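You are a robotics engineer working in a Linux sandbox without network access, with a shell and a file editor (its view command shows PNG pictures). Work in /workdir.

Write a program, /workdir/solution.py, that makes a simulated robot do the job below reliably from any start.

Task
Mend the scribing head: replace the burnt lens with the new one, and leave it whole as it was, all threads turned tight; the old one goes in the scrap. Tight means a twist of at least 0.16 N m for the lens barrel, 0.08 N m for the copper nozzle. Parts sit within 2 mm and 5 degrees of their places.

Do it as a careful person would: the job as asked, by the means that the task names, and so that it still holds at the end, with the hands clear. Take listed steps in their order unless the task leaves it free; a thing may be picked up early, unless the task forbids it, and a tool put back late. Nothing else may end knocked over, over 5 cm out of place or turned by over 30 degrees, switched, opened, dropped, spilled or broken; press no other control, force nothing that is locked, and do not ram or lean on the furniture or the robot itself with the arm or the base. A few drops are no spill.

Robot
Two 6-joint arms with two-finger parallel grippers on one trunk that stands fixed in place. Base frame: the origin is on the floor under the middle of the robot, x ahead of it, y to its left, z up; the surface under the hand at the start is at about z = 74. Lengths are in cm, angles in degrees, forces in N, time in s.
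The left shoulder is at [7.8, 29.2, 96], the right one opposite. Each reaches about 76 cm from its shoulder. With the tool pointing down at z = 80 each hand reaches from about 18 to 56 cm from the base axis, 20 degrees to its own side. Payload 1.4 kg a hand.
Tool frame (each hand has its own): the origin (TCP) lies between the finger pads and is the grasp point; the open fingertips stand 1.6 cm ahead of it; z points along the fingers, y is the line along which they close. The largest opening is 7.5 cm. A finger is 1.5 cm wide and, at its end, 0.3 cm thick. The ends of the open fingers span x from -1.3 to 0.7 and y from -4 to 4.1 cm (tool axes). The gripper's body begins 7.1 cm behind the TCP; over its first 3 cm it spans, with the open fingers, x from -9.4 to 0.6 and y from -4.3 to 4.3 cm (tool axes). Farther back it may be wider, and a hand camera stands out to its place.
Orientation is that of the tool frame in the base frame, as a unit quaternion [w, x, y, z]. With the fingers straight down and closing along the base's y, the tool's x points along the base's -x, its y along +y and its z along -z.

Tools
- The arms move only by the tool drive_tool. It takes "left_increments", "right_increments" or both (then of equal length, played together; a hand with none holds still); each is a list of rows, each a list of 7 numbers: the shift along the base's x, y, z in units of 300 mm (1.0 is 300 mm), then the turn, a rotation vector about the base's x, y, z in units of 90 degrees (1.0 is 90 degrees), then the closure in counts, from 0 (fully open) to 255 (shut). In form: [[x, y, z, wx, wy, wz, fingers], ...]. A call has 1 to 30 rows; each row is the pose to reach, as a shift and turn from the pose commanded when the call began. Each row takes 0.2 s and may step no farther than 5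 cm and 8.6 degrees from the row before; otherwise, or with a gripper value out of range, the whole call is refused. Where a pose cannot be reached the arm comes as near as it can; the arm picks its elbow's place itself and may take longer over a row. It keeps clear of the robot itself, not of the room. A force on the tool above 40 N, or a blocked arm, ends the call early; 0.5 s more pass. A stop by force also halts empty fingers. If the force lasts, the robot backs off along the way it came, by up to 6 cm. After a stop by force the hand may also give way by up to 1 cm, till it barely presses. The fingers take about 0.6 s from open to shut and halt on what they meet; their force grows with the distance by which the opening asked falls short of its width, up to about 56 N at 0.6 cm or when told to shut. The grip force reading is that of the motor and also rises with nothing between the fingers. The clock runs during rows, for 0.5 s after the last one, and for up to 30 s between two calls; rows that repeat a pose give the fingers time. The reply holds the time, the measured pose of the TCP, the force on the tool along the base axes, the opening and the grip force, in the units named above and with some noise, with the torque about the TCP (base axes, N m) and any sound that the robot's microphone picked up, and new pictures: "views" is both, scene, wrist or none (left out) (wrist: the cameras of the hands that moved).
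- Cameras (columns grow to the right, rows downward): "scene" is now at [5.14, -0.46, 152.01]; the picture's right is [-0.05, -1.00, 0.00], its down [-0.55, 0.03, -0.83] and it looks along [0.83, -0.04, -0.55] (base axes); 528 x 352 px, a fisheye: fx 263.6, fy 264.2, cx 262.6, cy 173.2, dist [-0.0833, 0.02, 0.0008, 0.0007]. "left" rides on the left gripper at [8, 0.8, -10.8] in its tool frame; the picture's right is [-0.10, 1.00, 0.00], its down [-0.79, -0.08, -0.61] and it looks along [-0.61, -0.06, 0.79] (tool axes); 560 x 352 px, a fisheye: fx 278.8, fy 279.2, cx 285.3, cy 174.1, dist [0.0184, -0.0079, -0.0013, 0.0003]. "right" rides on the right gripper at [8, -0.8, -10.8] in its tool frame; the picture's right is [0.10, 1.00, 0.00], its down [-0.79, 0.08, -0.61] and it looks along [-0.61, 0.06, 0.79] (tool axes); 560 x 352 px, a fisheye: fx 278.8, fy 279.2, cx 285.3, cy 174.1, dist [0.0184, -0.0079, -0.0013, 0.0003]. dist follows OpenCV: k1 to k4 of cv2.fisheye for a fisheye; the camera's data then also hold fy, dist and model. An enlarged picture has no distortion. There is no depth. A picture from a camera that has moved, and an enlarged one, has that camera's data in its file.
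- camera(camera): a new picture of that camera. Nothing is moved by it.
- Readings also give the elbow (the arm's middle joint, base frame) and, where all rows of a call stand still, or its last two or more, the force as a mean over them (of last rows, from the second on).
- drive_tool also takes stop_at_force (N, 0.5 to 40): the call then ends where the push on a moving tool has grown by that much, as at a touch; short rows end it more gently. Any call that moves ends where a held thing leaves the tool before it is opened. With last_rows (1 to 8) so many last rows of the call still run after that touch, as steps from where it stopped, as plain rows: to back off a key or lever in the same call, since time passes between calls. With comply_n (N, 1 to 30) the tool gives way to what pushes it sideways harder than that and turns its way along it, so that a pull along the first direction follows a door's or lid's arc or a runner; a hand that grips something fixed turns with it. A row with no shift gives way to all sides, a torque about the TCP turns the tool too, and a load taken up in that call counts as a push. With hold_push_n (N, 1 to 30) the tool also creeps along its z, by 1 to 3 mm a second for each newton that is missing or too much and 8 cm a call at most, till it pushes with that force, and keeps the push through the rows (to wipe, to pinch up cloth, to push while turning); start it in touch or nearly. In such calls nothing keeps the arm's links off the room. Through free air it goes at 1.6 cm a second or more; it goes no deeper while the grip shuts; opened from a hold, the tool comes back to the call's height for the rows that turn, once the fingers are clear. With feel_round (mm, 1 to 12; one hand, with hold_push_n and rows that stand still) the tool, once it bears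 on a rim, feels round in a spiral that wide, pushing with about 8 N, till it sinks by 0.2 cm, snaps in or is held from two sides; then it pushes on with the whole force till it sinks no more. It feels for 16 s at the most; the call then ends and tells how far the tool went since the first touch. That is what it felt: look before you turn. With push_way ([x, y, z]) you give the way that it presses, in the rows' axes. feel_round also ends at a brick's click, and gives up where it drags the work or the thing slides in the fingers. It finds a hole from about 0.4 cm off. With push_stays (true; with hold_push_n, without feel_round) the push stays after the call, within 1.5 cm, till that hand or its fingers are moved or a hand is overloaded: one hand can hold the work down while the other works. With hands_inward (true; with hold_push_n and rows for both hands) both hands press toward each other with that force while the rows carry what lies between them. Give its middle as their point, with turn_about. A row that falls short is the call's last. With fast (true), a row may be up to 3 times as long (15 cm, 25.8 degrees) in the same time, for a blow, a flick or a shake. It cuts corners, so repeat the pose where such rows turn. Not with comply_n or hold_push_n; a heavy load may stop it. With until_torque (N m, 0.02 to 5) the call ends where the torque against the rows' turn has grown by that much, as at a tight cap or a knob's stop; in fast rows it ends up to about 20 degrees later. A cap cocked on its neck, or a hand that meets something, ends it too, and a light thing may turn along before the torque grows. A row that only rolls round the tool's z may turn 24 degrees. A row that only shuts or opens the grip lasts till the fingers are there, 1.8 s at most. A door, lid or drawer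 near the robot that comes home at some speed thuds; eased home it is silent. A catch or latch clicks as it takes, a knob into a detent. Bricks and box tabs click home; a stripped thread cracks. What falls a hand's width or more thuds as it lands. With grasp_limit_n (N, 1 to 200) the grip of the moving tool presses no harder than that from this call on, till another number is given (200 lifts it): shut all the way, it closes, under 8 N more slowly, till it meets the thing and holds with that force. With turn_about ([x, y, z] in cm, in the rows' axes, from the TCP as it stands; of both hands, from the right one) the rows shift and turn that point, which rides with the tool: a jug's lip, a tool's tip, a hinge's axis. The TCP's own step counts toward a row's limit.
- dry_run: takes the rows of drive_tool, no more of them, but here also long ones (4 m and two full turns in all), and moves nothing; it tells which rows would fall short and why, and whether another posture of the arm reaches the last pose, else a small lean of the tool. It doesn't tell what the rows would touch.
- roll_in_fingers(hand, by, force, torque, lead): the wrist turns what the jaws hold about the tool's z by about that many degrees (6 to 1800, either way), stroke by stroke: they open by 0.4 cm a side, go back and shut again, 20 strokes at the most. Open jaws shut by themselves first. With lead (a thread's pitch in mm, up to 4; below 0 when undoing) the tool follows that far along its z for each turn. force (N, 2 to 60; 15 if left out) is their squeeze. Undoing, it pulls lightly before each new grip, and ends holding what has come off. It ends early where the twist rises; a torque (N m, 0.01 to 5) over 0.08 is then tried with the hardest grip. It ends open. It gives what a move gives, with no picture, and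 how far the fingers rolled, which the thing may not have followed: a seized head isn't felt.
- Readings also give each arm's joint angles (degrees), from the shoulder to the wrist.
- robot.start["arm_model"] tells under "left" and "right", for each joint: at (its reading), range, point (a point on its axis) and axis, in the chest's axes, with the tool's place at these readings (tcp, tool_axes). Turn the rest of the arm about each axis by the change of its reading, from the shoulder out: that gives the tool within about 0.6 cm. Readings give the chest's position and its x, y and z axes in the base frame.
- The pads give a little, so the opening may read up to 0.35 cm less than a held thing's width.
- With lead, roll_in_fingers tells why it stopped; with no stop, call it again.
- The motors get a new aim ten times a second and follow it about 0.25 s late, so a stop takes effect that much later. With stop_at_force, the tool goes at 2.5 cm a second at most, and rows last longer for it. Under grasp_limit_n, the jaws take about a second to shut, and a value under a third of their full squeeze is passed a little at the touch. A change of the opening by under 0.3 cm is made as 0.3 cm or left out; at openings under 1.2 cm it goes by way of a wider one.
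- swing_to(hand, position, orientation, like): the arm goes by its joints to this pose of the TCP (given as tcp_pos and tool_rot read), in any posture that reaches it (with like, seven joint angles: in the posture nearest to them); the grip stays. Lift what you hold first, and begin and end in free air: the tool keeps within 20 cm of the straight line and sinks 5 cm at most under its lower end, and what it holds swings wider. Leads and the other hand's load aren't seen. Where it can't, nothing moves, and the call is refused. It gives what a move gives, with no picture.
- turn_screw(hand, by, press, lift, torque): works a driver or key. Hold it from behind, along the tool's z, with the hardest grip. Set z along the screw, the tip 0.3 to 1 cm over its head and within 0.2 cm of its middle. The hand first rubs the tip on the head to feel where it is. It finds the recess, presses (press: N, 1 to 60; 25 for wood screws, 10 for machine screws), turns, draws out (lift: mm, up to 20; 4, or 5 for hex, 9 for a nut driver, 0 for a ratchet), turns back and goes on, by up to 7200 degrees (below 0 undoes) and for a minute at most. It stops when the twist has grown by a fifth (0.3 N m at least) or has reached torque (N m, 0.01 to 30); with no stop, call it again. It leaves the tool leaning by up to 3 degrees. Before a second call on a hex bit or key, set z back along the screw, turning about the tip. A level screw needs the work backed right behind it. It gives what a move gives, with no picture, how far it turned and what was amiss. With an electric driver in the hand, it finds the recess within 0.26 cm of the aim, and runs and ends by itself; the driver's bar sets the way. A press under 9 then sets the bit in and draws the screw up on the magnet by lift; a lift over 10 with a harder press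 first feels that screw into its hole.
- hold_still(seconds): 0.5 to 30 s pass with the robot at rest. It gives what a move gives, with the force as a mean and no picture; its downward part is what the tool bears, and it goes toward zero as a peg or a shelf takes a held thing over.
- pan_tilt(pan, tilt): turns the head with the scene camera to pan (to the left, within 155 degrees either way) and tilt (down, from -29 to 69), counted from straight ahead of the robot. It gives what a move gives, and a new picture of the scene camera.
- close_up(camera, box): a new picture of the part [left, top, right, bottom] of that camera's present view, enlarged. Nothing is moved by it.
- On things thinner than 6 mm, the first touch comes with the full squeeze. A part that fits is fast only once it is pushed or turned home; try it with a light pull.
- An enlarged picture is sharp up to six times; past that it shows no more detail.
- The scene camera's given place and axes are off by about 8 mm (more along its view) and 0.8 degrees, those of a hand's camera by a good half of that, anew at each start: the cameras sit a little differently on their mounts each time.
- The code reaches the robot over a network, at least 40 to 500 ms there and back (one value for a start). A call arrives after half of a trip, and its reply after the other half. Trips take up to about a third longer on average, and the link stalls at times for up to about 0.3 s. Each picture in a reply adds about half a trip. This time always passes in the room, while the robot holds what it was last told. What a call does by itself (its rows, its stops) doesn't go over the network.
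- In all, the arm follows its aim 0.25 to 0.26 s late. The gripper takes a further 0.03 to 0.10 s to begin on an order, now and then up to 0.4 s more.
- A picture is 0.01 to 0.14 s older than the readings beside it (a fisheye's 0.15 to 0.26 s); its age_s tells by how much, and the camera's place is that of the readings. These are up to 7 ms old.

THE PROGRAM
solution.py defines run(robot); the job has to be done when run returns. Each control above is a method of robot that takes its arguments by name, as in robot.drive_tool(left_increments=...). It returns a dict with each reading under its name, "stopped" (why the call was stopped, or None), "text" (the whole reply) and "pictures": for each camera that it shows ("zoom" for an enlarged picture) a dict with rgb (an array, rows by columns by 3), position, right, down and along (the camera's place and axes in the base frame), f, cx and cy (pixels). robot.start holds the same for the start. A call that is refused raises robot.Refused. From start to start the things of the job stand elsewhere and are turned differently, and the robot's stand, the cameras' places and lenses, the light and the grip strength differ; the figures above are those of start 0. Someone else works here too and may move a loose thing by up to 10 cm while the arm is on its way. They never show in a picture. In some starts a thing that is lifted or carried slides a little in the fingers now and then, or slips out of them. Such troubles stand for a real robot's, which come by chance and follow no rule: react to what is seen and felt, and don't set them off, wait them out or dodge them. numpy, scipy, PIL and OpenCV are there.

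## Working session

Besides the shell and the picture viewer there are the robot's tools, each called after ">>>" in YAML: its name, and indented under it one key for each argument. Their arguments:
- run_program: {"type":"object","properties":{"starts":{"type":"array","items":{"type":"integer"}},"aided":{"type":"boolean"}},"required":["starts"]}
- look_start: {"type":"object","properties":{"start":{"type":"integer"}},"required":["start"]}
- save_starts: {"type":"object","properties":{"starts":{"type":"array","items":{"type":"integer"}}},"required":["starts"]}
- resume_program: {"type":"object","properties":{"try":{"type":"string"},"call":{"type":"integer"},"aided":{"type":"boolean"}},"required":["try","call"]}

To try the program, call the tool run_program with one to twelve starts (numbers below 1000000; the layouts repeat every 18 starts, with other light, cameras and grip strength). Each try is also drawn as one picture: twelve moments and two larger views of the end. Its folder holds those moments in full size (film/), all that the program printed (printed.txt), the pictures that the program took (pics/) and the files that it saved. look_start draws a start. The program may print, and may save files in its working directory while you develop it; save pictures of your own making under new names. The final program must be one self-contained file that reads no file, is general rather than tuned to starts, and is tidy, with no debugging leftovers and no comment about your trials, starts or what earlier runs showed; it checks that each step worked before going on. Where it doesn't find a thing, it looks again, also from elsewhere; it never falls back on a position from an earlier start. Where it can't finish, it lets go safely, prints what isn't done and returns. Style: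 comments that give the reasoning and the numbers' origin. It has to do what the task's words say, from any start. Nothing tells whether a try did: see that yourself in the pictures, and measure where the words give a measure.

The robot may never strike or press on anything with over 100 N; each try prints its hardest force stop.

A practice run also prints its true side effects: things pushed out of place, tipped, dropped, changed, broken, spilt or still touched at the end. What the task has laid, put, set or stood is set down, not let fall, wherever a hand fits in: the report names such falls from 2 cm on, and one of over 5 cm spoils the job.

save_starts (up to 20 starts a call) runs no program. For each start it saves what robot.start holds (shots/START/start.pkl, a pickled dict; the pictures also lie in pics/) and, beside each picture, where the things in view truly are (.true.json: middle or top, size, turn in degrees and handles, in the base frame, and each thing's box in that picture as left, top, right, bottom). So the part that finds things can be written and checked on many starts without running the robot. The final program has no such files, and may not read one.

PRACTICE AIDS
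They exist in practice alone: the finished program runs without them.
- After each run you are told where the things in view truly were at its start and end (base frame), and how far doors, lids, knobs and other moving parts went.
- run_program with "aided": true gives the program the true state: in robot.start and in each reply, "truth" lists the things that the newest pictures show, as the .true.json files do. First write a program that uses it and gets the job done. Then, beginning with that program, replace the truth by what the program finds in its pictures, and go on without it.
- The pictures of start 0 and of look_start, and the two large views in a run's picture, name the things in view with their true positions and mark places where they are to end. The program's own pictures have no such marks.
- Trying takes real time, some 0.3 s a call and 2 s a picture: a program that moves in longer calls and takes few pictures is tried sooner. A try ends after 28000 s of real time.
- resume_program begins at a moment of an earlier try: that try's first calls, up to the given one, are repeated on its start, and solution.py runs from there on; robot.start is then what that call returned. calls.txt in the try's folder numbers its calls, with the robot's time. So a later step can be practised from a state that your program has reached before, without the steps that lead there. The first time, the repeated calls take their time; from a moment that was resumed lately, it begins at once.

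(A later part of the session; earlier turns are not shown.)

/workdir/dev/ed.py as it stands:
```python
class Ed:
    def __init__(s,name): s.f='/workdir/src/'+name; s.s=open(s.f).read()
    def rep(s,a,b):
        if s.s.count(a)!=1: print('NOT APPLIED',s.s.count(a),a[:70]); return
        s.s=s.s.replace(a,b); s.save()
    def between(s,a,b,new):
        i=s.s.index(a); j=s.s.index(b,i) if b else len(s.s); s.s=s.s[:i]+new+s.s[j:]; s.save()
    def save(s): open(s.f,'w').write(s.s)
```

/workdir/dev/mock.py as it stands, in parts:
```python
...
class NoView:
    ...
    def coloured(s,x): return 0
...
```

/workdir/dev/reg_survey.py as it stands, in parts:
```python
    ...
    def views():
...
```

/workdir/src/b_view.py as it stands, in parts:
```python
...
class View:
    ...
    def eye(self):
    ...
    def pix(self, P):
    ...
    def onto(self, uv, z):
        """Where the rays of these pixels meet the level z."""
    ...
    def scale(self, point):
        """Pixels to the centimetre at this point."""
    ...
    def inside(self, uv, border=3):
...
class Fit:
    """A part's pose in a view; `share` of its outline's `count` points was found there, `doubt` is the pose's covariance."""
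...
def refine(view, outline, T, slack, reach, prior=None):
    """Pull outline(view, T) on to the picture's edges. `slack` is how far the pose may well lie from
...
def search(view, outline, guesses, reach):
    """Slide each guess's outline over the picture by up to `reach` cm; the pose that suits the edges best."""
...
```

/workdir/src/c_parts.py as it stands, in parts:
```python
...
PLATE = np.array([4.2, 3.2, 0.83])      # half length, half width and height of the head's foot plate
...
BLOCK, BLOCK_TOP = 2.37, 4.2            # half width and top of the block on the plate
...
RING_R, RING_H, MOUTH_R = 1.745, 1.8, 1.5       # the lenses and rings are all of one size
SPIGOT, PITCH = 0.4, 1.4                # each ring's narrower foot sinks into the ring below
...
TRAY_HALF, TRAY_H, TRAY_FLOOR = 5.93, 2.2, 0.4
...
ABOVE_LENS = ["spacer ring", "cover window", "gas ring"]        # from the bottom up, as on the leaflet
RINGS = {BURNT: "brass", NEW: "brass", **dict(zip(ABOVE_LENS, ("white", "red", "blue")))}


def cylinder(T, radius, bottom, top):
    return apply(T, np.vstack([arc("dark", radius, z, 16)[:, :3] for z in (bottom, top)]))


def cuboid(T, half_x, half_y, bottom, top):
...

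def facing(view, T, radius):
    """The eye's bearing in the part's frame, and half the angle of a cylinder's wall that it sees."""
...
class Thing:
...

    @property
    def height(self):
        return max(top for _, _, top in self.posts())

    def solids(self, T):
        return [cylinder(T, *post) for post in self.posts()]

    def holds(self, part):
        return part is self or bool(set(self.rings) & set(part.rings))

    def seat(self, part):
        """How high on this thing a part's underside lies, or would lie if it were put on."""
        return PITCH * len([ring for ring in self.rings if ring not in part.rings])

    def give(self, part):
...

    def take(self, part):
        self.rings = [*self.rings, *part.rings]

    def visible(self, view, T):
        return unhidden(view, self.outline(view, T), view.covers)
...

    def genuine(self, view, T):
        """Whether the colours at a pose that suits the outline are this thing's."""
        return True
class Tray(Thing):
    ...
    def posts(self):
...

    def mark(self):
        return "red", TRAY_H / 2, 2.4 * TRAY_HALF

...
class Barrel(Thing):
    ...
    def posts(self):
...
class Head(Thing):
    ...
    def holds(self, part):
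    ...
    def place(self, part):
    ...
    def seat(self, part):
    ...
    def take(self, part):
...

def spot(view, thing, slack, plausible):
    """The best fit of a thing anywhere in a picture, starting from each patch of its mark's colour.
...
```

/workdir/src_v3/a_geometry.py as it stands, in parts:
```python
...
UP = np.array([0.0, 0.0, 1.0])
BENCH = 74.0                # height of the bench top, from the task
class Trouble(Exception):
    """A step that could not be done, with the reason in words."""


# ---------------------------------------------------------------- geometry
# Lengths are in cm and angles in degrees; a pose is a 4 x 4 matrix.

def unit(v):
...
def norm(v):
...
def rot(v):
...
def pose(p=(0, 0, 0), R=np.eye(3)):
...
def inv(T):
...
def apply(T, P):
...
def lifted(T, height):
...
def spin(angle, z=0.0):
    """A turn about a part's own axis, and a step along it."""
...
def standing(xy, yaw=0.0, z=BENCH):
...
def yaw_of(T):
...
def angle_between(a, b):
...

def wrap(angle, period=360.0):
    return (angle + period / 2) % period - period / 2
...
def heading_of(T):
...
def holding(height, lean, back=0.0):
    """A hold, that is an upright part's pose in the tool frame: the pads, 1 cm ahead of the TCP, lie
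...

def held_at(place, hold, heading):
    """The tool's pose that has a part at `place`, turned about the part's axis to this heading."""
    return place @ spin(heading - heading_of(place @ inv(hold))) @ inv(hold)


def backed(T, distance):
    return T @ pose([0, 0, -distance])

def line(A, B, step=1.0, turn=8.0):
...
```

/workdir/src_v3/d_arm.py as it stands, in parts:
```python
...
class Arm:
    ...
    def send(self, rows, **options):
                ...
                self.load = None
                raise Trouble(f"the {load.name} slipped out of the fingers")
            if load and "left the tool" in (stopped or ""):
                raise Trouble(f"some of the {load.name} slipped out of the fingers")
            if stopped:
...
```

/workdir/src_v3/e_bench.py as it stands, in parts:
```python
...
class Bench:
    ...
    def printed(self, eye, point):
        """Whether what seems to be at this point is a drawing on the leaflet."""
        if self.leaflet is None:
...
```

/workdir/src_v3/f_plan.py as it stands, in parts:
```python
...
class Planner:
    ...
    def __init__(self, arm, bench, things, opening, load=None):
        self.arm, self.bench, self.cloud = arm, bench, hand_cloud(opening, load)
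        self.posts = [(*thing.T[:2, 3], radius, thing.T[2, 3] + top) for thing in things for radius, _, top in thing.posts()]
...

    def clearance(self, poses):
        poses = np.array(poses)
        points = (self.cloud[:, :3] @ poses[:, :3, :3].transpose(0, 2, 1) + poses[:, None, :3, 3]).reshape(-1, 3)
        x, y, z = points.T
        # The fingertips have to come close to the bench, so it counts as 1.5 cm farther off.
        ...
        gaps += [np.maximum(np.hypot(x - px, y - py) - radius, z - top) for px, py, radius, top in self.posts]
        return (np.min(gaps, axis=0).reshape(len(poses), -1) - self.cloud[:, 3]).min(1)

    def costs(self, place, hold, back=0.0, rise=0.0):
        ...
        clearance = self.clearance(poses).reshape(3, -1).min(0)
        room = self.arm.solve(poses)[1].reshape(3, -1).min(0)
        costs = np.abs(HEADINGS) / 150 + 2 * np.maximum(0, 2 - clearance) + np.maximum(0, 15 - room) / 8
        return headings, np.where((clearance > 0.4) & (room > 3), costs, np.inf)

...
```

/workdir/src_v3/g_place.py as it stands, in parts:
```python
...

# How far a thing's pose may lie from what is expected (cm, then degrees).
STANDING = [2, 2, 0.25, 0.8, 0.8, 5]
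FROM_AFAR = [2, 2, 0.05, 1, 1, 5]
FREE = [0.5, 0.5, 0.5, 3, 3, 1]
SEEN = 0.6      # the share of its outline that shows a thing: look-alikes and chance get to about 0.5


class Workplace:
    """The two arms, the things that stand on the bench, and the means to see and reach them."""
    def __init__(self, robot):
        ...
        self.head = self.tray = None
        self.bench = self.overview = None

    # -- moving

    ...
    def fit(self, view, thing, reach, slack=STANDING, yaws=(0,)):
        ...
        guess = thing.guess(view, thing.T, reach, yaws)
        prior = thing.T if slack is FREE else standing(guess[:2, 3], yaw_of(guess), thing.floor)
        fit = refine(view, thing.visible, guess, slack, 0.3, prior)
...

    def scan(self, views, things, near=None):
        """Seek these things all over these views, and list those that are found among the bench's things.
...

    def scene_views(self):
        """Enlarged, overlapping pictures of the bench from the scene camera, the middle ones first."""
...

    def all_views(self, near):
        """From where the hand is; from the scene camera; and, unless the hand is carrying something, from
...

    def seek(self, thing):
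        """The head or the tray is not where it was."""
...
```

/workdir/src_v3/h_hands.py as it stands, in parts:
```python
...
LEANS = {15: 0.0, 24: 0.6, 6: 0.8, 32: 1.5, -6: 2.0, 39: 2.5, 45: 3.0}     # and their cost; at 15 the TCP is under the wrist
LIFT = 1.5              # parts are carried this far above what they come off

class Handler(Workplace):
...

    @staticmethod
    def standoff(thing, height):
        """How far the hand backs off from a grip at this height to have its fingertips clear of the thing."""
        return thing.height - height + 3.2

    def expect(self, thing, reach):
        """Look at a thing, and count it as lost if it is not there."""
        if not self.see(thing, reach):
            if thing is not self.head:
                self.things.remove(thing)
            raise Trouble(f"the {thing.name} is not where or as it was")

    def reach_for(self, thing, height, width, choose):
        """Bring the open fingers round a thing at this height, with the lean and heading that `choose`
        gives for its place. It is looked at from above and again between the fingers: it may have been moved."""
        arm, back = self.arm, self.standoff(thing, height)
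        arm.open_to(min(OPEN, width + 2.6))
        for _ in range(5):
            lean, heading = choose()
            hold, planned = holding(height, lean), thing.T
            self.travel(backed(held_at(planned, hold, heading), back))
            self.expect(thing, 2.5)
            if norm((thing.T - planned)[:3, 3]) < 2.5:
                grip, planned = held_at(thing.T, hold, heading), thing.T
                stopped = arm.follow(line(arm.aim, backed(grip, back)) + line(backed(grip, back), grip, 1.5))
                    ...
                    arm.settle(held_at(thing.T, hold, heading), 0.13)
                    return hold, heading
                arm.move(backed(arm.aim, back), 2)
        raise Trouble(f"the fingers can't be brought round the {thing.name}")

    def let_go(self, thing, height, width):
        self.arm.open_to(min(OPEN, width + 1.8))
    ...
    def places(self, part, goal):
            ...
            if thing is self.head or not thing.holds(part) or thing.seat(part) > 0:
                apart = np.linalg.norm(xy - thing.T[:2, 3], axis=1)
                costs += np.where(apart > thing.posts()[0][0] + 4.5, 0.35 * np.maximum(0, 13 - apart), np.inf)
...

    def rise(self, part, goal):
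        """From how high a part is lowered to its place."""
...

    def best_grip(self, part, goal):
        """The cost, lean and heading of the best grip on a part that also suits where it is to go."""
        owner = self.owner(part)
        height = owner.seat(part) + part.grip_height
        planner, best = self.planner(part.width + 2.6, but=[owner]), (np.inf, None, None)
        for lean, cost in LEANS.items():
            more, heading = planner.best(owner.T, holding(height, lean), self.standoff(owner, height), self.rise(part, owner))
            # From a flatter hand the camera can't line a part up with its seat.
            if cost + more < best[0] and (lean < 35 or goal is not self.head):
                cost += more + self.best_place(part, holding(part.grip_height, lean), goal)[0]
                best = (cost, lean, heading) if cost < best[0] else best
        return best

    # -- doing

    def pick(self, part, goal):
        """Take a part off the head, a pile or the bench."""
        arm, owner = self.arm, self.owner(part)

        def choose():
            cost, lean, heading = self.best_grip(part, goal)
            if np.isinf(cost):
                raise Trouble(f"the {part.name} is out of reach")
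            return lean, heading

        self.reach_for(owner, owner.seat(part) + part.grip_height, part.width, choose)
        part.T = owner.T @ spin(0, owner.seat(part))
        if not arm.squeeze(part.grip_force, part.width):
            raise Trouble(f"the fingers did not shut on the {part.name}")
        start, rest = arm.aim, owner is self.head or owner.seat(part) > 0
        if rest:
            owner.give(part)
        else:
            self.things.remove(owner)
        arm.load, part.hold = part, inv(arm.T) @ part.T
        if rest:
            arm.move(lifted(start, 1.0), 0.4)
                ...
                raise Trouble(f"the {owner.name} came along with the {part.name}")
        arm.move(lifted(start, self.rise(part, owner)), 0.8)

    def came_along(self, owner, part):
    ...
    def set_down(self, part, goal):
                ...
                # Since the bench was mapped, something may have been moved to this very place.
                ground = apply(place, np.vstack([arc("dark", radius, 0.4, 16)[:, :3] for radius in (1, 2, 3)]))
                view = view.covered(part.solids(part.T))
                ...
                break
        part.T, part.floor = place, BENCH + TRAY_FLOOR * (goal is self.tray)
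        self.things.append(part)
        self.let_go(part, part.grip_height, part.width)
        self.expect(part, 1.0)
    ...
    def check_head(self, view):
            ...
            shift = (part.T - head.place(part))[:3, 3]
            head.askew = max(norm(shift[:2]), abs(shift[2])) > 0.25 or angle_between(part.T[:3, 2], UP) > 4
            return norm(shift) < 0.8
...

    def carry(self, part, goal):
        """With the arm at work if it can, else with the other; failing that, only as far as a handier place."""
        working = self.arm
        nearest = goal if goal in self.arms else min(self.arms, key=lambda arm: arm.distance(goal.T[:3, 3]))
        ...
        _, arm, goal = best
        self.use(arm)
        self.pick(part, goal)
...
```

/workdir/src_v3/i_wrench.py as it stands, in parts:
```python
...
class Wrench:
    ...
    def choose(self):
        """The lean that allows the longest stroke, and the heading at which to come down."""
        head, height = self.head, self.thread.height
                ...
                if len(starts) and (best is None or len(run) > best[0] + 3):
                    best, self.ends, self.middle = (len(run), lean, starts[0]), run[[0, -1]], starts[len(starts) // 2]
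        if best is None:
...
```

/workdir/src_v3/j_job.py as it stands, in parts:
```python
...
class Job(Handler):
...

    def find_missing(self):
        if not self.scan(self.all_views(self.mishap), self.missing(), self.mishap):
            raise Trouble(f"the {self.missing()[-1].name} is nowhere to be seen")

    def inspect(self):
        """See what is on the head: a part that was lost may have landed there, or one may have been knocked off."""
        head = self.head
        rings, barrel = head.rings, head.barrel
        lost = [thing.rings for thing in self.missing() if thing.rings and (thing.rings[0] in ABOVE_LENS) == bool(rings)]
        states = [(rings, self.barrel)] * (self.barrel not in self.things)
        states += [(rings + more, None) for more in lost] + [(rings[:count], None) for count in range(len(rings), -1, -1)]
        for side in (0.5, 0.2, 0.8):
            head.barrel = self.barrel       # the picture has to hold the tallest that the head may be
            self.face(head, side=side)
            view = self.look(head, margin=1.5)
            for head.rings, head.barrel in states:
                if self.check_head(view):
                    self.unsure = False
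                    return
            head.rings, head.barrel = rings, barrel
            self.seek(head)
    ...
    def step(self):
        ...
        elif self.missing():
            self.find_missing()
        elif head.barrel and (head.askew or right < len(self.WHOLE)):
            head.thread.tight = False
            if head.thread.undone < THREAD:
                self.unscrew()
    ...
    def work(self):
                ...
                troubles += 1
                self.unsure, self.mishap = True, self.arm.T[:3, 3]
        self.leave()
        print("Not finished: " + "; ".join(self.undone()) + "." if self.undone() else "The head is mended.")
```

```bash
cd /workdir/dev; export OMP_NUM_THREADS=1; python3 - <<'E'
from ed import Ed
e=Ed('a_geometry.py'); rep=e.rep
rep('''with the reason in words."""
''','''with the reason in words."""


class Slip(Trouble):
    """A part has left the fingers, and may have come to lie in any way."""
''')
rep('''def wrap(angle''','''def tilt_of(T):
    return angle_between(T[:3, 2], UP)


def apart(A, B):
    """How much two poses of a round part differ, with 8 degrees between the axes counted as a centimetre."""
    return max(norm((A - B)[:3, 3]), angle_between(A[:3, 2], B[:3, 2]) / 8)


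def wrap(angle''')
e.between("def held_at","def backed",'''def held_at(place, hold, heading):
    """The tool's pose that has a part at `place`, turned about the part's axis to come nearest to this heading."""
    wanted, closing = rot(UP * heading)[:, 1] @ place[:3, :3], hold[1, :3]     # the tool's y, in the part's frame
    return place @ spin(np.degrees(np.arctan2(wanted[1], wanted[0]) - np.arctan2(closing[1], closing[0]))) @ inv(hold)


''')

e=Ed('c_parts.py'); rep=e.rep
rep('''def facing(''','''def post_gap(points, radius, bottom, top):
    """About how far points are from a cylinder, in its frame."""
    return np.max([np.hypot(points[..., 0], points[..., 1]) - radius, bottom - points[..., 2], points[..., 2] - top], axis=0)


def box_gap(points, half):
    return (np.concatenate([np.abs(points[..., :2]), points[..., 2:]], -1) - half).max(-1)


def facing(''')
rep('''    def solids(self, T):
        return [cylinder(T, *post) for post in self.posts()]
''','''    @property
    def centre(self):
        return apply(self.T, UP * self.height / 2)

    def solids(self, T):
        return [cylinder(T, *post) for post in self.posts()]

    def gaps(self, points):
        return [post_gap(points, *post) for post in self.posts()]

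    def distance(self, points):
        """About how far these points are from the thing; below zero inside it."""
        return np.min(self.gaps(apply(inv(self.T), points)), axis=0)
''')
rep('''    def genuine(self, view, T):
        """Whether the colours''','''    def rivals(self, view, T):
        """The poses that are easily mistaken for T."""
        return []

    def genuine(self, view, T):
        """Whether the colours''')
rep('''    def mark(self):
        return "red",''','''    def gaps(self, points):
        outer = box_gap(points, [TRAY_HALF, TRAY_HALF, TRAY_H])
        return [np.maximum(outer, TRAY_HALF - 0.6 - np.abs(points[..., :2]).max(-1))]

    def mark(self):
        return "red",''')
rep('''    def mark(self):
        return "copper",''','''    def holding(self, lean):
        return holding(self.grip_height, lean)

    def mark(self):
        return "copper",''')
rep('''    def mark(self):
        return RINGS[''','''    def holding(self, lean):
        """Fingers that come from the side or from below reach less far down the wall."""
        return holding(np.interp(abs(lean), [45, 135], [self.grip_height, RING_H + SPIGOT - self.grip_height]), lean)

    def mark(self):
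        return RINGS[''')
rep('''    def genuine(self, view, T):
        """The burnt''','''    def rivals(self, view, T):
        """A ring's wall has the same silhouette upside down, and turned half round about the line of sight."""
        middle = apply(T, UP * (RING_H + SPIGOT) / 2)
        turned = pose(middle, rot(180 * unit(middle - view.eye))) @ pose(-middle) @ T
        over = pose(UP * (RING_H + SPIGOT), rot([180, 0, 0]))
        return [T @ over, turned, turned @ over] if len(self.rings) == 1 else []

    def genuine(self, view, T):
        """The burnt''')
rep('''    def mark(self):
        if not self.top:''','''    def gaps(self, points):
        """The gas fitting stands out from one end of the block, as far as the plate does."""
        return [box_gap(points, PLATE), box_gap(points, [PLATE[0], BLOCK, BLOCK_TOP - 1]),
                box_gap(points, [BLOCK, BLOCK, BLOCK_TOP]), *super().gaps(points)[2:]]

    def mark(self):
        if not self.top:''')
e.between("def spot(",None,'''def marks(view, thing):
    """Each patch in a picture that has the colour and size of a thing's mark, as the point where that would be."""
    colour, height, width = thing.mark()
    patches, _ = ndimage.label(ndimage.binary_closing(view.coloured(colour), iterations=2))
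    for rows, columns in ndimage.find_objects(patches):
        low, high = np.array([columns.start, rows.start]), np.array([columns.stop, rows.stop])
        mark = view.onto((low + high - 1) / 2, BENCH + height)[0]
        if view.inside(np.array([low, high])).all() and 0.4 < (high - low).max() / view.scale(mark) / width < 1.9:
            yield mark


def best_fit(view, thing, fits):
    """Of fits in different attitudes, the one that explains the most and does not lie in the bench."""
    fits = [fit for fit in fits if fit.score > 0 and thing.genuine(view, fit.T)
            and np.vstack(thing.solids(fit.T))[:, 2].min() > BENCH - 1]
    return max(fits, key=lambda fit: fit.score, default=Fit(thing.T))


def weigh_rivals(view, thing, fit):
    rivals = [refine(view, thing.visible, T, TOPPLED, 0.3) for T in thing.rivals(view, fit.T)] if fit.score > 0 else []
    return best_fit(view, thing, [fit, *rivals])


def fit_standing(view, thing, mark):
    """Fit a thing that stands with its mark about at this point."""
    guess = thing.guess(view, standing(mark), max(2.0, thing.mark()[2] / 3), thing.yaws)
    slack = STANDING if view.eye[2] < BENCH + 55 else FROM_AFAR
    fit = refine(view, thing.visible, guess, slack, 0.4, standing(guess[:2, 3], yaw_of(guess)))
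    return fit if thing.genuine(view, fit.T) else Fit(thing.T)


def fit_fallen(view, thing, mark):
    """Fit a part in any attitude, with its mark on the line of sight to this point. The attitudes tried
    lie some 30 degrees apart. Rings that lie on their side are loose, so a pile counts only if it stands."""
    tilts = zip(range(0, 181, 30), (1, 6, 10, 14, 10, 6, 1)) if len(thing.rings) < 2 else [(0, 1)]
    fits = []
    for R in (rot(UP * yaw) @ rot([0, tilt, 0]) for tilt, count in tilts for yaw in np.arange(count) * 360 / count):
        offset = R[:, 2] * (thing.mark()[1] - 0.3)
        height = offset[2] - np.vstack(thing.solids(pose(R=R)))[:, 2].min()
        guess = search(view, thing.visible, [pose(view.onto(view.pix(mark), BENCH + height)[0] - offset, R)], 1.3)
        if thing.genuine(view, guess):
            fits.append(refine(view, thing.visible, guess, [2, 2, 2, 20, 20, 20], 0.45))
    fits = [fit for fit in fits if len(thing.rings) < 2 or (tilt_of(fit.T) < 30 and fit.share > 0.8)]
    return weigh_rivals(view, thing, best_fit(view, thing, fits))
''')
rep('''def cylinder(T''','''# How far a thing's pose may lie from what is expected (cm, then degrees).
STANDING = [2, 2, 0.25, 0.8, 0.8, 5]
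FROM_AFAR = [2, 2, 0.05, 1, 1, 5]
FREE = [0.5, 0.5, 0.5, 3, 3, 3]
TOPPLED = [1, 1, 1, 8, 8, 8]


def cylinder(T''')
e.s=e.s.replace('"blue")))}\n\n\n# How far','"blue")))}\n\n# How far'); e.save()

e=Ed('d_arm.py'); rep=e.rep
rep('raise Trouble(f"the {load.name} slipped','raise Slip(f"the {load.name} slipped')
rep('raise Trouble(f"some of','raise Slip(f"some of')

e=Ed('e_bench.py'); rep=e.rep
rep('''"""Whether what seems to be at this point is a drawing on the leaflet."""''','''"""Whether the line of sight to this point runs into the leaflet: what seems to be there is a drawing."""''')

e=Ed('f_plan.py'); rep=e.rep
e.between("        self.arm, self.bench, self.cloud","    def clearance",'''        self.arm, self.bench, self.things, self.cloud = arm, bench, things, hand_cloud(opening, load)

''')
e.between("        x, y, z = points.T","        return (np.min(gaps",'''        # The fingertips have to come close to the bench, so it counts as 1.5 cm farther off. The leaflet counts
        # as that much nearer, since only the scene camera has placed it. The post is the arm's own root.
        gaps = [points[:, 2] - BENCH + 1.5, self.bench.leaflet_gap(points) - 1.5, box_gap(points, SHELF),
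                post_gap(points - self.arm.shoulder, 7, -30, 30), *(thing.distance(points) for thing in self.things)]
''')
e.between("        room = self.arm.solve(poses)[1].reshape(3","        return headings, np.where",'''        room = self.arm.solve(poses)[1].reshape(3, -1).min(0) if clearance.max() > 0.4 else 0
        # A part on its side can be taken from two opposite headings only.
        skew = np.abs(wrap(np.array([heading_of(T) for T in grips]) - headings))
        costs = np.abs(HEADINGS) / 150 + skew / 10 + 2 * np.maximum(0, 2 - clearance) + np.maximum(0, 15 - room) / 8
''')
rep("(clearance > 0.4) & (room > 3)","(clearance > 0.4) & (room > 3) & (skew < 15)")

e=Ed('g_place.py'); rep=e.rep
e.between("# How far a thing's pose","SEEN = ","")
rep('''        self.bench = self.overview = None
''','''        self.bench = self.overview = None
        self.fallen = False     # whether parts may lie in any attitude
''')
e.between("        prior = thing.T if slack is FREE","        there = ",'''        if thing.toppled and thing is not self.arm.load:
            fit = weigh_rivals(view, thing, refine(view, thing.visible, guess, TOPPLED, 0.4))
        else:
            prior = thing.T if slack is FREE else standing(guess[:2, 3], yaw_of(guess), thing.floor)
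            fit = refine(view, thing.visible, guess, slack, 0.3, prior)
''')
e.between("    def scan(","    def scene_views",'''    def spot(self, view, thing, near):
        """Seek a thing all over a view, and list it among the bench's things if it is found."""
        others = [other for other in self.things if other is not thing]
        from_hand = view.eye[2] < BENCH + 55
        thing.toppled, fits = self.fallen and thing not in (self.head, self.tray), []
        for mark in marks(view, thing):
            # From afar a drawing is not to be told from a part that stands before it.
            end = mark if from_hand else view.onto(view.pix(mark), BENCH)[0]
            if (near is not None and norm((mark - near)[:2]) > 35) or (self.bench and self.bench.printed(view.eye, end)):
                continue
            if thing.toppled and from_hand:
                close = self.arm.look(cuboid(pose(mark), *[thing.height / 2 + 2.5] * 2, 0, 0))
                fit = fit_fallen(close, thing, mark)
                # Hidden edges are left out there, so what counts is that enough are found, and not on a known thing.
                if fit.share > 0.68 and fit.score > 30:
                    centre = apply(fit.T, UP * thing.height / 2)
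                    if all(other.distance(centre) > 0.1 for other in others) and not self.bench.printed(view.eye, centre):
                        fits.append(fit)
            elif all(other is self.tray or norm((mark - other.centre)[:2]) > 2.5 for other in others):
                fit = fit_standing(view, thing, mark)
                fits += [fit] * (fit.share > thing.sure)
        if fits:
            thing.T, thing.floor = max(fits, key=lambda fit: fit.share).T, BENCH
            self.things = [*others, thing]
        return bool(fits)

    def scan(self, views, things, near=None):
        """Seek these things in these views. Of piles that have a ring in common, the first to be found
        counts. Whether none is left to be found."""
        wanted = list(things)
        for view in views:
            for thing in things:
                if thing in wanted and self.spot(view, thing, near):
                    wanted = [other for other in wanted if not thing.holds(other)]
            if not wanted:
                return True
        return False

''')
e.between("    def all_views(","    def seek(",'''    def views_round(self, point):
        """From the empty hand, on up to three sides of a point."""
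        hold = holding(17, 5, 8)
        headings, costs = self.planner(self.arm.opening).costs(standing(point), hold)
        headings = headings[np.isfinite(costs)]
        for heading in np.unique(np.percentile(headings, [50, 10, 90], method="nearest")) if len(headings) else ():
            self.travel(held_at(standing(point), hold, heading))
            yield self.arm.glance()

    def all_views(self, near):
        """From where the hand is, from round the point where a thing was lost, from the scene camera,
        and from round each known thing. A hand that is carrying something stays where it is."""
        yield self.arm.glance()
        if self.arm.load:
            yield from self.scene_views()
            return
        if near is not None:
            yield from self.views_round(near)
        self.stand_back()
        yield from self.scene_views()
        for thing in self.things:
            yield from self.views_round(thing.centre)

''')

e=Ed('h_hands.py'); rep=e.rep
rep('''LIFT = 1.5 ''','''ANY_LEAN = {lean: abs(wrap(lean - 15)) / 40 for lean in np.arange(-180, 180, 7.5)}       # against a fallen part's axis
LIFT = 1.5 ''')
e.between("    def reach_for(","    def let_go",'''    @staticmethod
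    def opening(thing, width):
        """How wide the fingers are as they come round a thing. Fallen parts mostly lie close to others."""
        return min(OPEN, width + (1.6 if thing.toppled else 2.6))

    def reach_for(self, thing, height, width, choose):
        """Bring the open fingers round a thing at this height, with the hold and heading that `choose`
        gives for its place. It is looked at from above and again between the fingers: it may have been moved."""
        arm, back = self.arm, self.standoff(thing, height)
        arm.open_to(self.opening(thing, width))
        for _ in range(5):
            (hold, heading), planned = choose(), thing.T
            self.travel(backed(held_at(planned, hold, heading), back))
            self.expect(thing, 2.5)
            if apart(thing.T, planned) < (1.0 if thing.toppled else 2.5):
                grip, planned = held_at(thing.T, hold, heading), thing.T
                stopped = arm.follow(line(arm.aim, backed(grip, back)) + line(backed(grip, back), grip, 1.5))
                if not stopped and self.see(thing, 0.8) and apart(thing.T, planned) < 0.8:
                    arm.settle(held_at(thing.T, hold, heading), 0.13)
                    return hold, heading
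                arm.move(backed(arm.aim, back), 2)
        raise Trouble(f"the fingers can't be brought round the {thing.name}")

''')
e.between("                apart = np.linalg.norm(xy - thing","    def rise(",'''                free = thing.distance(np.c_[xy, np.full(len(xy), BENCH + 0.5)]) > 4.5
                costs += np.where(free, 0.35 * np.maximum(0, 13 - np.linalg.norm(xy - thing.centre[:2], axis=1)), np.inf)
        places = [(costs[i], standing(xy[i])) for i in np.argsort(costs)[:24:2] if np.isfinite(costs[i])]
        if part.toppled and len(part.rings) < 2:
            # One grip turns a part over by about a right angle. If that won't stand it up, it is first laid
            # on its side, across the arm, where the wrist can swing it up from either end.
            lying = pose(UP * part.width / 2, rot([0, 90, 0])) @ spin(0, -part.height / 2)
            places += [(cost + 8, place @ spin(goal.bearing(place[:3, 3]) + turn) @ lying) for cost, place in places[::3] for turn in (90, -90)]
        return places

''')
e.between("    def best_grip(","    # -- doing",'''    def best_grip(self, part, goal):
        """The cost, hold (on the thing that the part belongs to) and heading of the best grip on a part
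        that also suits where it is to go."""
        owner = self.owner(part)
        back = self.standoff(owner, owner.seat(part) + part.grip_height)
        planner, best = self.planner(self.opening(part, part.width), but=[owner]), (np.inf, None, None)
        for lean, cost in sorted((ANY_LEAN if part.toppled else LEANS).items(), key=lambda each: each[1]):
            hold = part.holding(lean) @ spin(0, -owner.seat(part))
            more, heading = planner.best(owner.T, hold, back, self.rise(part, owner))
            # From a flatter hand the camera can't line a part up with its seat.
            if cost + more < best[0] and (lean < 35 or goal is not self.head):
                cost += more + self.best_place(part, part.holding(lean), goal)[0]
                best = (cost, hold, heading) if cost < best[0] else best
        return best

    def best_carry(self, part, goal):
        """The cost, arm and goal: with the arm at work if it can, else with the other; failing that, only as
        far as a handier place."""
        working = self.arm
        nearest = goal if goal in self.arms else min(self.arms, key=lambda arm: arm.distance(goal.T[:3, 3]))
        options = [(0, working, goal), (4, self.idle, goal)] + [(4, working, nearest), (8, self.idle, nearest)] * (nearest is not goal)
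        best = (np.inf, working, goal)
        for cost, arm, target in options:
            if cost < best[0]:
                self.arm = arm      # on trial
                cost += self.best_grip(part, target)[0]
                best = (cost, arm, target) if cost < best[0] else best
        self.arm = working
        return best

    def nested(self, part, height):
        """Whether another ring lies on a part's axis at this height."""
        return any(other.distance(apply(part.T, UP * height)) < 0 for other in self.things
                   if isinstance(other, Pile) and other is not part)

''')
rep("cost, lean, heading = self.best_grip(part, goal)","cost, hold, heading = self.best_grip(part, goal)")
rep("            return lean, heading\n","            return hold, heading\n")
rep('''        arm.move(lifted(start, self.rise(part, owner)), 0.8)
''','''        elif part.toppled and self.nested(part, -0.5):
            start = pose(2 * SPIGOT * part.T[:3, 2]) @ start
            arm.move(start, 0.4)
        arm.move(lifted(start, self.rise(part, owner)), 0.8)
''')
rep("ground = apply(place, np.vstack","ground = apply(standing(place[:2, 3]), np.vstack")
rep('''BENCH + TRAY_FLOOR * (goal is self.tray)
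''','''BENCH + TRAY_FLOOR * (goal is self.tray)
        part.toppled = tilt_of(place) > 45
''')
rep("angle_between(part.T[:3, 2], UP) > 4","tilt_of(part.T) > 4")
e.between("    def carry(","        self.use(arm)",'''    def carry(self, part, goal):
        _, arm, goal = self.best_carry(part, goal)
''')

e=Ed('i_wrench.py'); rep=e.rep
rep("(len(run), lean, starts[0])","(len(run), hold, starts[0])")
rep("The lean that allows","The hold that allows")

e=Ed('j_job.py'); rep=e.rep
e.between("    def find_missing","    def inspect",'''    def find_missing(self):
        if self.scan(self.all_views(self.mishap), self.missing(), self.mishap):
            return
        if not any(thing.toppled for thing in self.things):
            self.fallen = True
            raise Trouble(f"the {self.missing()[-1].name} is nowhere to be seen")
        self.tidy()     # it may lie under one of the others

    def tidy(self):
        """Stand up a fallen part that has no other on it. If none can be gripped, make room beside one."""
        fallen = [thing for thing in self.things if thing.toppled and not self.nested(thing, thing.height + 0.7)]
        beside = [thing for thing in self.things if thing not in (self.head, self.tray) and not thing.toppled
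                  and any(other.distance(thing.centre) < 6 for other in fallen)]
        for parts in (fallen, beside):
            costs = [self.best_carry(part, self.arm)[0] for part in parts]
            if np.isfinite(costs).any():
                return self.carry(parts[np.argmin(costs)], self.arm)
        raise Trouble("the fingers can't get at what has fallen")

''')
rep('''            self.find_missing()
''','''            self.find_missing()
        elif any(thing.toppled for thing in self.things):
            self.tidy()
''')
rep('''self.arm.T[:3, 3]
        self.leave()''','''self.arm.T[:3, 3]
                self.fallen |= isinstance(trouble, Slip)
        self.leave()''')
e=Ed('c_parts.py')
e.rep('''    def take(self, part):
        super().take(part)
''','''    def take(self, part):
        super().take(part)
        part.toppled = False
''')
E
grep -n "barrel.toppled\|self.barrel" ../src/j_job.py | head -20; (python3 mock.py q 0 1 2 3 4 5 6 7 8 > /tmp/o1 2>&1 & python3 mock.py q 9 10 11 12 13 14 15 16 17 > /tmp/o2 2>&1; wait); cat /tmp/o1 /tmp/o2 | grep -v '^The head is' | cut -c1-200
```

```text
11:        self.barrel = Barrel()
12:        self.head, self.tray = Head([BURNT, *ABOVE_LENS], self.barrel), Tray()
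42:        things = [self.tray, self.barrel, *map(Pile, sorted(piles, key=lambda rings: (-len(rings), rings)))]
69:        states = [(rings, self.barrel)] * (self.barrel not in self.things)
72:            head.barrel = self.barrel       # the picture has to hold the tallest that the head may be
167:                self.carry(self.barrel, arm)
180:            self.carry(self.barrel, head)
0 left ok 16s rows 904 calls 132 looks 57 
1 right ok 16s rows 940 calls 129 looks 56 
2 right ok 17s rows 921 calls 129 looks 56 
3 right ok 23s rows 932 calls 132 looks 57 
4 right ok 20s rows 980 calls 129 looks 56 
5 left ok 18s rows 921 calls 129 looks 56 
6 left ok 20s rows 913 calls 132 looks 57 
7 left ok 24s rows 930 calls 129 looks 56 
8 right ok 36s rows 979 calls 132 looks 57 
Trouble: the new lens is out of reach.
Trouble: the new lens is out of reach.
Trouble: the new lens is out of reach.
Trouble: the new lens is out of reach.
Trouble: the new lens is out of reach.
Trouble: the new lens is out of reach.
Trouble: the new lens is out of reach.
Trouble: the new lens is out of reach.
Trouble: the new lens is out of reach.
Trouble: the new lens is out of reach.
Trouble: the new lens is out of reach.
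Trouble: the new lens is out of reach.
Not finished: the new lens is not in the head; the head is not whole; the threads are not tight; the burnt lens has not been seen in the scrap.
9 right ok 25s rows 554 calls 99 looks 33 
10 right ok 18s rows 926 calls 129 looks 56 
11 right ok 22s rows 936 calls 129 looks 56 
12 right ok 18s rows 921 calls 129 looks 56 
13 left ok 16s rows 915 calls 129 looks 56 
14 right ok 19s rows 936 calls 129 looks 56 
15 right ok 25s rows 929 calls 129 looks 56 
16 right ok 28s rows 933 calls 129 looks 56 
17 right ok 22s rows 909 calls 129 looks 56 
```

```bash
cd /workdir; wc -l src/*.py; cat src/f_plan.py
```

```text
   131 src/a_geometry.py
   232 src/b_view.py
   446 src/c_parts.py
   277 src/d_arm.py
    67 src/e_bench.py
    90 src/f_plan.py
   215 src/g_place.py
   297 src/h_hands.py
    89 src/i_wrench.py
   215 src/j_job.py
     2 src/z_run.py
  2061 total
# ---------------------------------------------------------------- keeping clear

SHELF = np.array([17.3, 45.0, 86.3])    # the robot's own shelf as dry_run shows it: front, half width, top
HEADINGS = np.arange(-104, 105, 8)      # from the bearing of a place; the wrist rolls 118 degrees either way


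def hand_cloud(opening, load=None):
    """Balls (x, y, z, radius) that fill the hand, the camera's line of sight and the load, in the tool frame."""
    points = np.vstack([(2 * solid[:, None] + solid).reshape(-1, 3) / 3 for solid in finger_solids(opening)])
    points = points[np.unique(np.round(points / 1.5), axis=0, return_index=True)[1]]
    if load:
        points = np.vstack([points, *load.solids(load.hold)])
    camera = [(8.9, 0, -12, 2.2), (4.5, 0, -13, 2), (6, 0, -8, 0.5), (4, 0, -5, 0.5)]
    return np.vstack([np.c_[points, np.zeros(len(points))], camera, [(-4.3, 0, z, 4.5) for z in (-13, -18, -23)]])


class Planner:
    """Finds poses and ways for one hand that are within reach and clear of these things."""

    def __init__(self, arm, bench, things, opening, load=None):
        self.arm, self.bench, self.things, self.cloud = arm, bench, things, hand_cloud(opening, load)

    def clearance(self, poses):
        poses = np.array(poses)
        points = (self.cloud[:, :3] @ poses[:, :3, :3].transpose(0, 2, 1) + poses[:, None, :3, 3]).reshape(-1, 3)
        # The fingertips have to come close to the bench, so it counts as 1.5 cm farther off. The leaflet counts
        # as that much nearer, since only the scene camera has placed it. The post is the arm's own root.
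        gaps = [points[:, 2] - BENCH + 1.5, self.bench.leaflet_gap(points) - 1.5, box_gap(points, SHELF),
                post_gap(points - self.arm.shoulder, 7, -30, 30), *(thing.distance(points) for thing in self.things)]
        return (np.min(gaps, axis=0).reshape(len(poses), -1) - self.cloud[:, 3]).min(1)

    def costs(self, place, hold, back=0.0, rise=0.0):
        """For each heading, how awkward it is to have this hold on a part at `place`, to back off from
        there and to lift it. Returns the headings and their costs, infinite where it can't be done."""
        headings = self.arm.bearing(place[:3, 3]) + HEADINGS
        grips = [held_at(place, hold, heading) for heading in headings]
        poses = [*grips, *(backed(T, back) for T in grips), *(lifted(T, rise) for T in grips)]
        clearance = self.clearance(poses).reshape(3, -1).min(0)
        room = self.arm.solve(poses)[1].reshape(3, -1).min(0) if clearance.max() > 0.4 else 0
        # A part on its side can be taken from two opposite headings only.
        skew = np.abs(wrap(np.array([heading_of(T) for T in grips]) - headings))
        costs = np.abs(HEADINGS) / 150 + skew / 10 + 2 * np.maximum(0, 2 - clearance) + np.maximum(0, 15 - room) / 8
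        return headings, np.where((clearance > 0.4) & (room > 3) & (skew < 15), costs, np.inf)

    def best(self, *arguments):
        headings, costs = self.costs(*arguments)
        return costs.min(), headings[costs.argmin()]

    def swing(self, A, B, step):
        """A straight way on which the hand turns about the vertical in the sense that its wrist allows."""
        def heading(T):
            bearing = self.arm.bearing(T[:3, 3])
            return bearing + wrap(heading_of(T) - bearing)

        turn = heading(B) - heading(A)
        rest = gap(pose(B[:3, 3], rot(-UP * turn) @ B[:3, :3]), A)
        count = int(np.ceil(max(1, norm(rest[:3]) / step, (abs(turn) + norm(rest[3:])) / 8)))
        return [nudge(nudge(A, rest * share), np.r_[0, 0, 0, UP * turn * share]) for share in np.arange(1, count + 1) / count]

    def route(self, goal, step):
        """Poses from where the hand is to the goal: straight, or else the shortest of many ways by two corners."""
        start = self.arm.aim
        need = min(1.5, *self.clearance([start, goal])) - 0.15

        def passable(poses):
            return self.clearance(poses).min() > need and self.arm.solve(poses)[1].min() > 0.5

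        straight = self.swing(start, goal, step)
        if passable(straight):
            return straight
        asides = [np.zeros(3)] + [radius * rot(UP * angle)[:, 0] for radius in (5, 11) for angle in range(0, 360, 45)]
        ways = []
        for rise in (0, 2.5, 5, 8, 11, 15):
            corners = []
            for end in (start, goal):
                level = min(start[2, 3], goal[2, 3]) + rise
                options = [pose(aside) @ lifted(end, max(0, level - end[2, 3])) for aside in asides]
                legs = [nudge(end, gap(corner, end) * share) for corner in options for share in (0.25, 0.5, 0.75, 1)]
                good = (self.clearance(legs) > need) & (self.arm.solve(legs)[1] > 0.5)
                corners.append([corner for corner, free in zip(options, good.reshape(-1, 4).all(1)) if free])
            for A, B in itertools.product(*corners):
                places = np.array([start, A, B, goal])[:, :3, 3]
                ways.append((np.linalg.norm(np.diff(places, axis=0), axis=1).sum(), A, B))
        for _, A, B in sorted(ways, key=lambda way: way[0]):
            if passable(self.swing(A, B, 3)):
                # The hand trails its command by a row or so: a pause at the corners keeps it from cutting them.
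                return [*line(start, A, step), A, *self.swing(A, B, step), B, *line(B, goal, step)]
        raise Trouble("no clear way for the hand")
```

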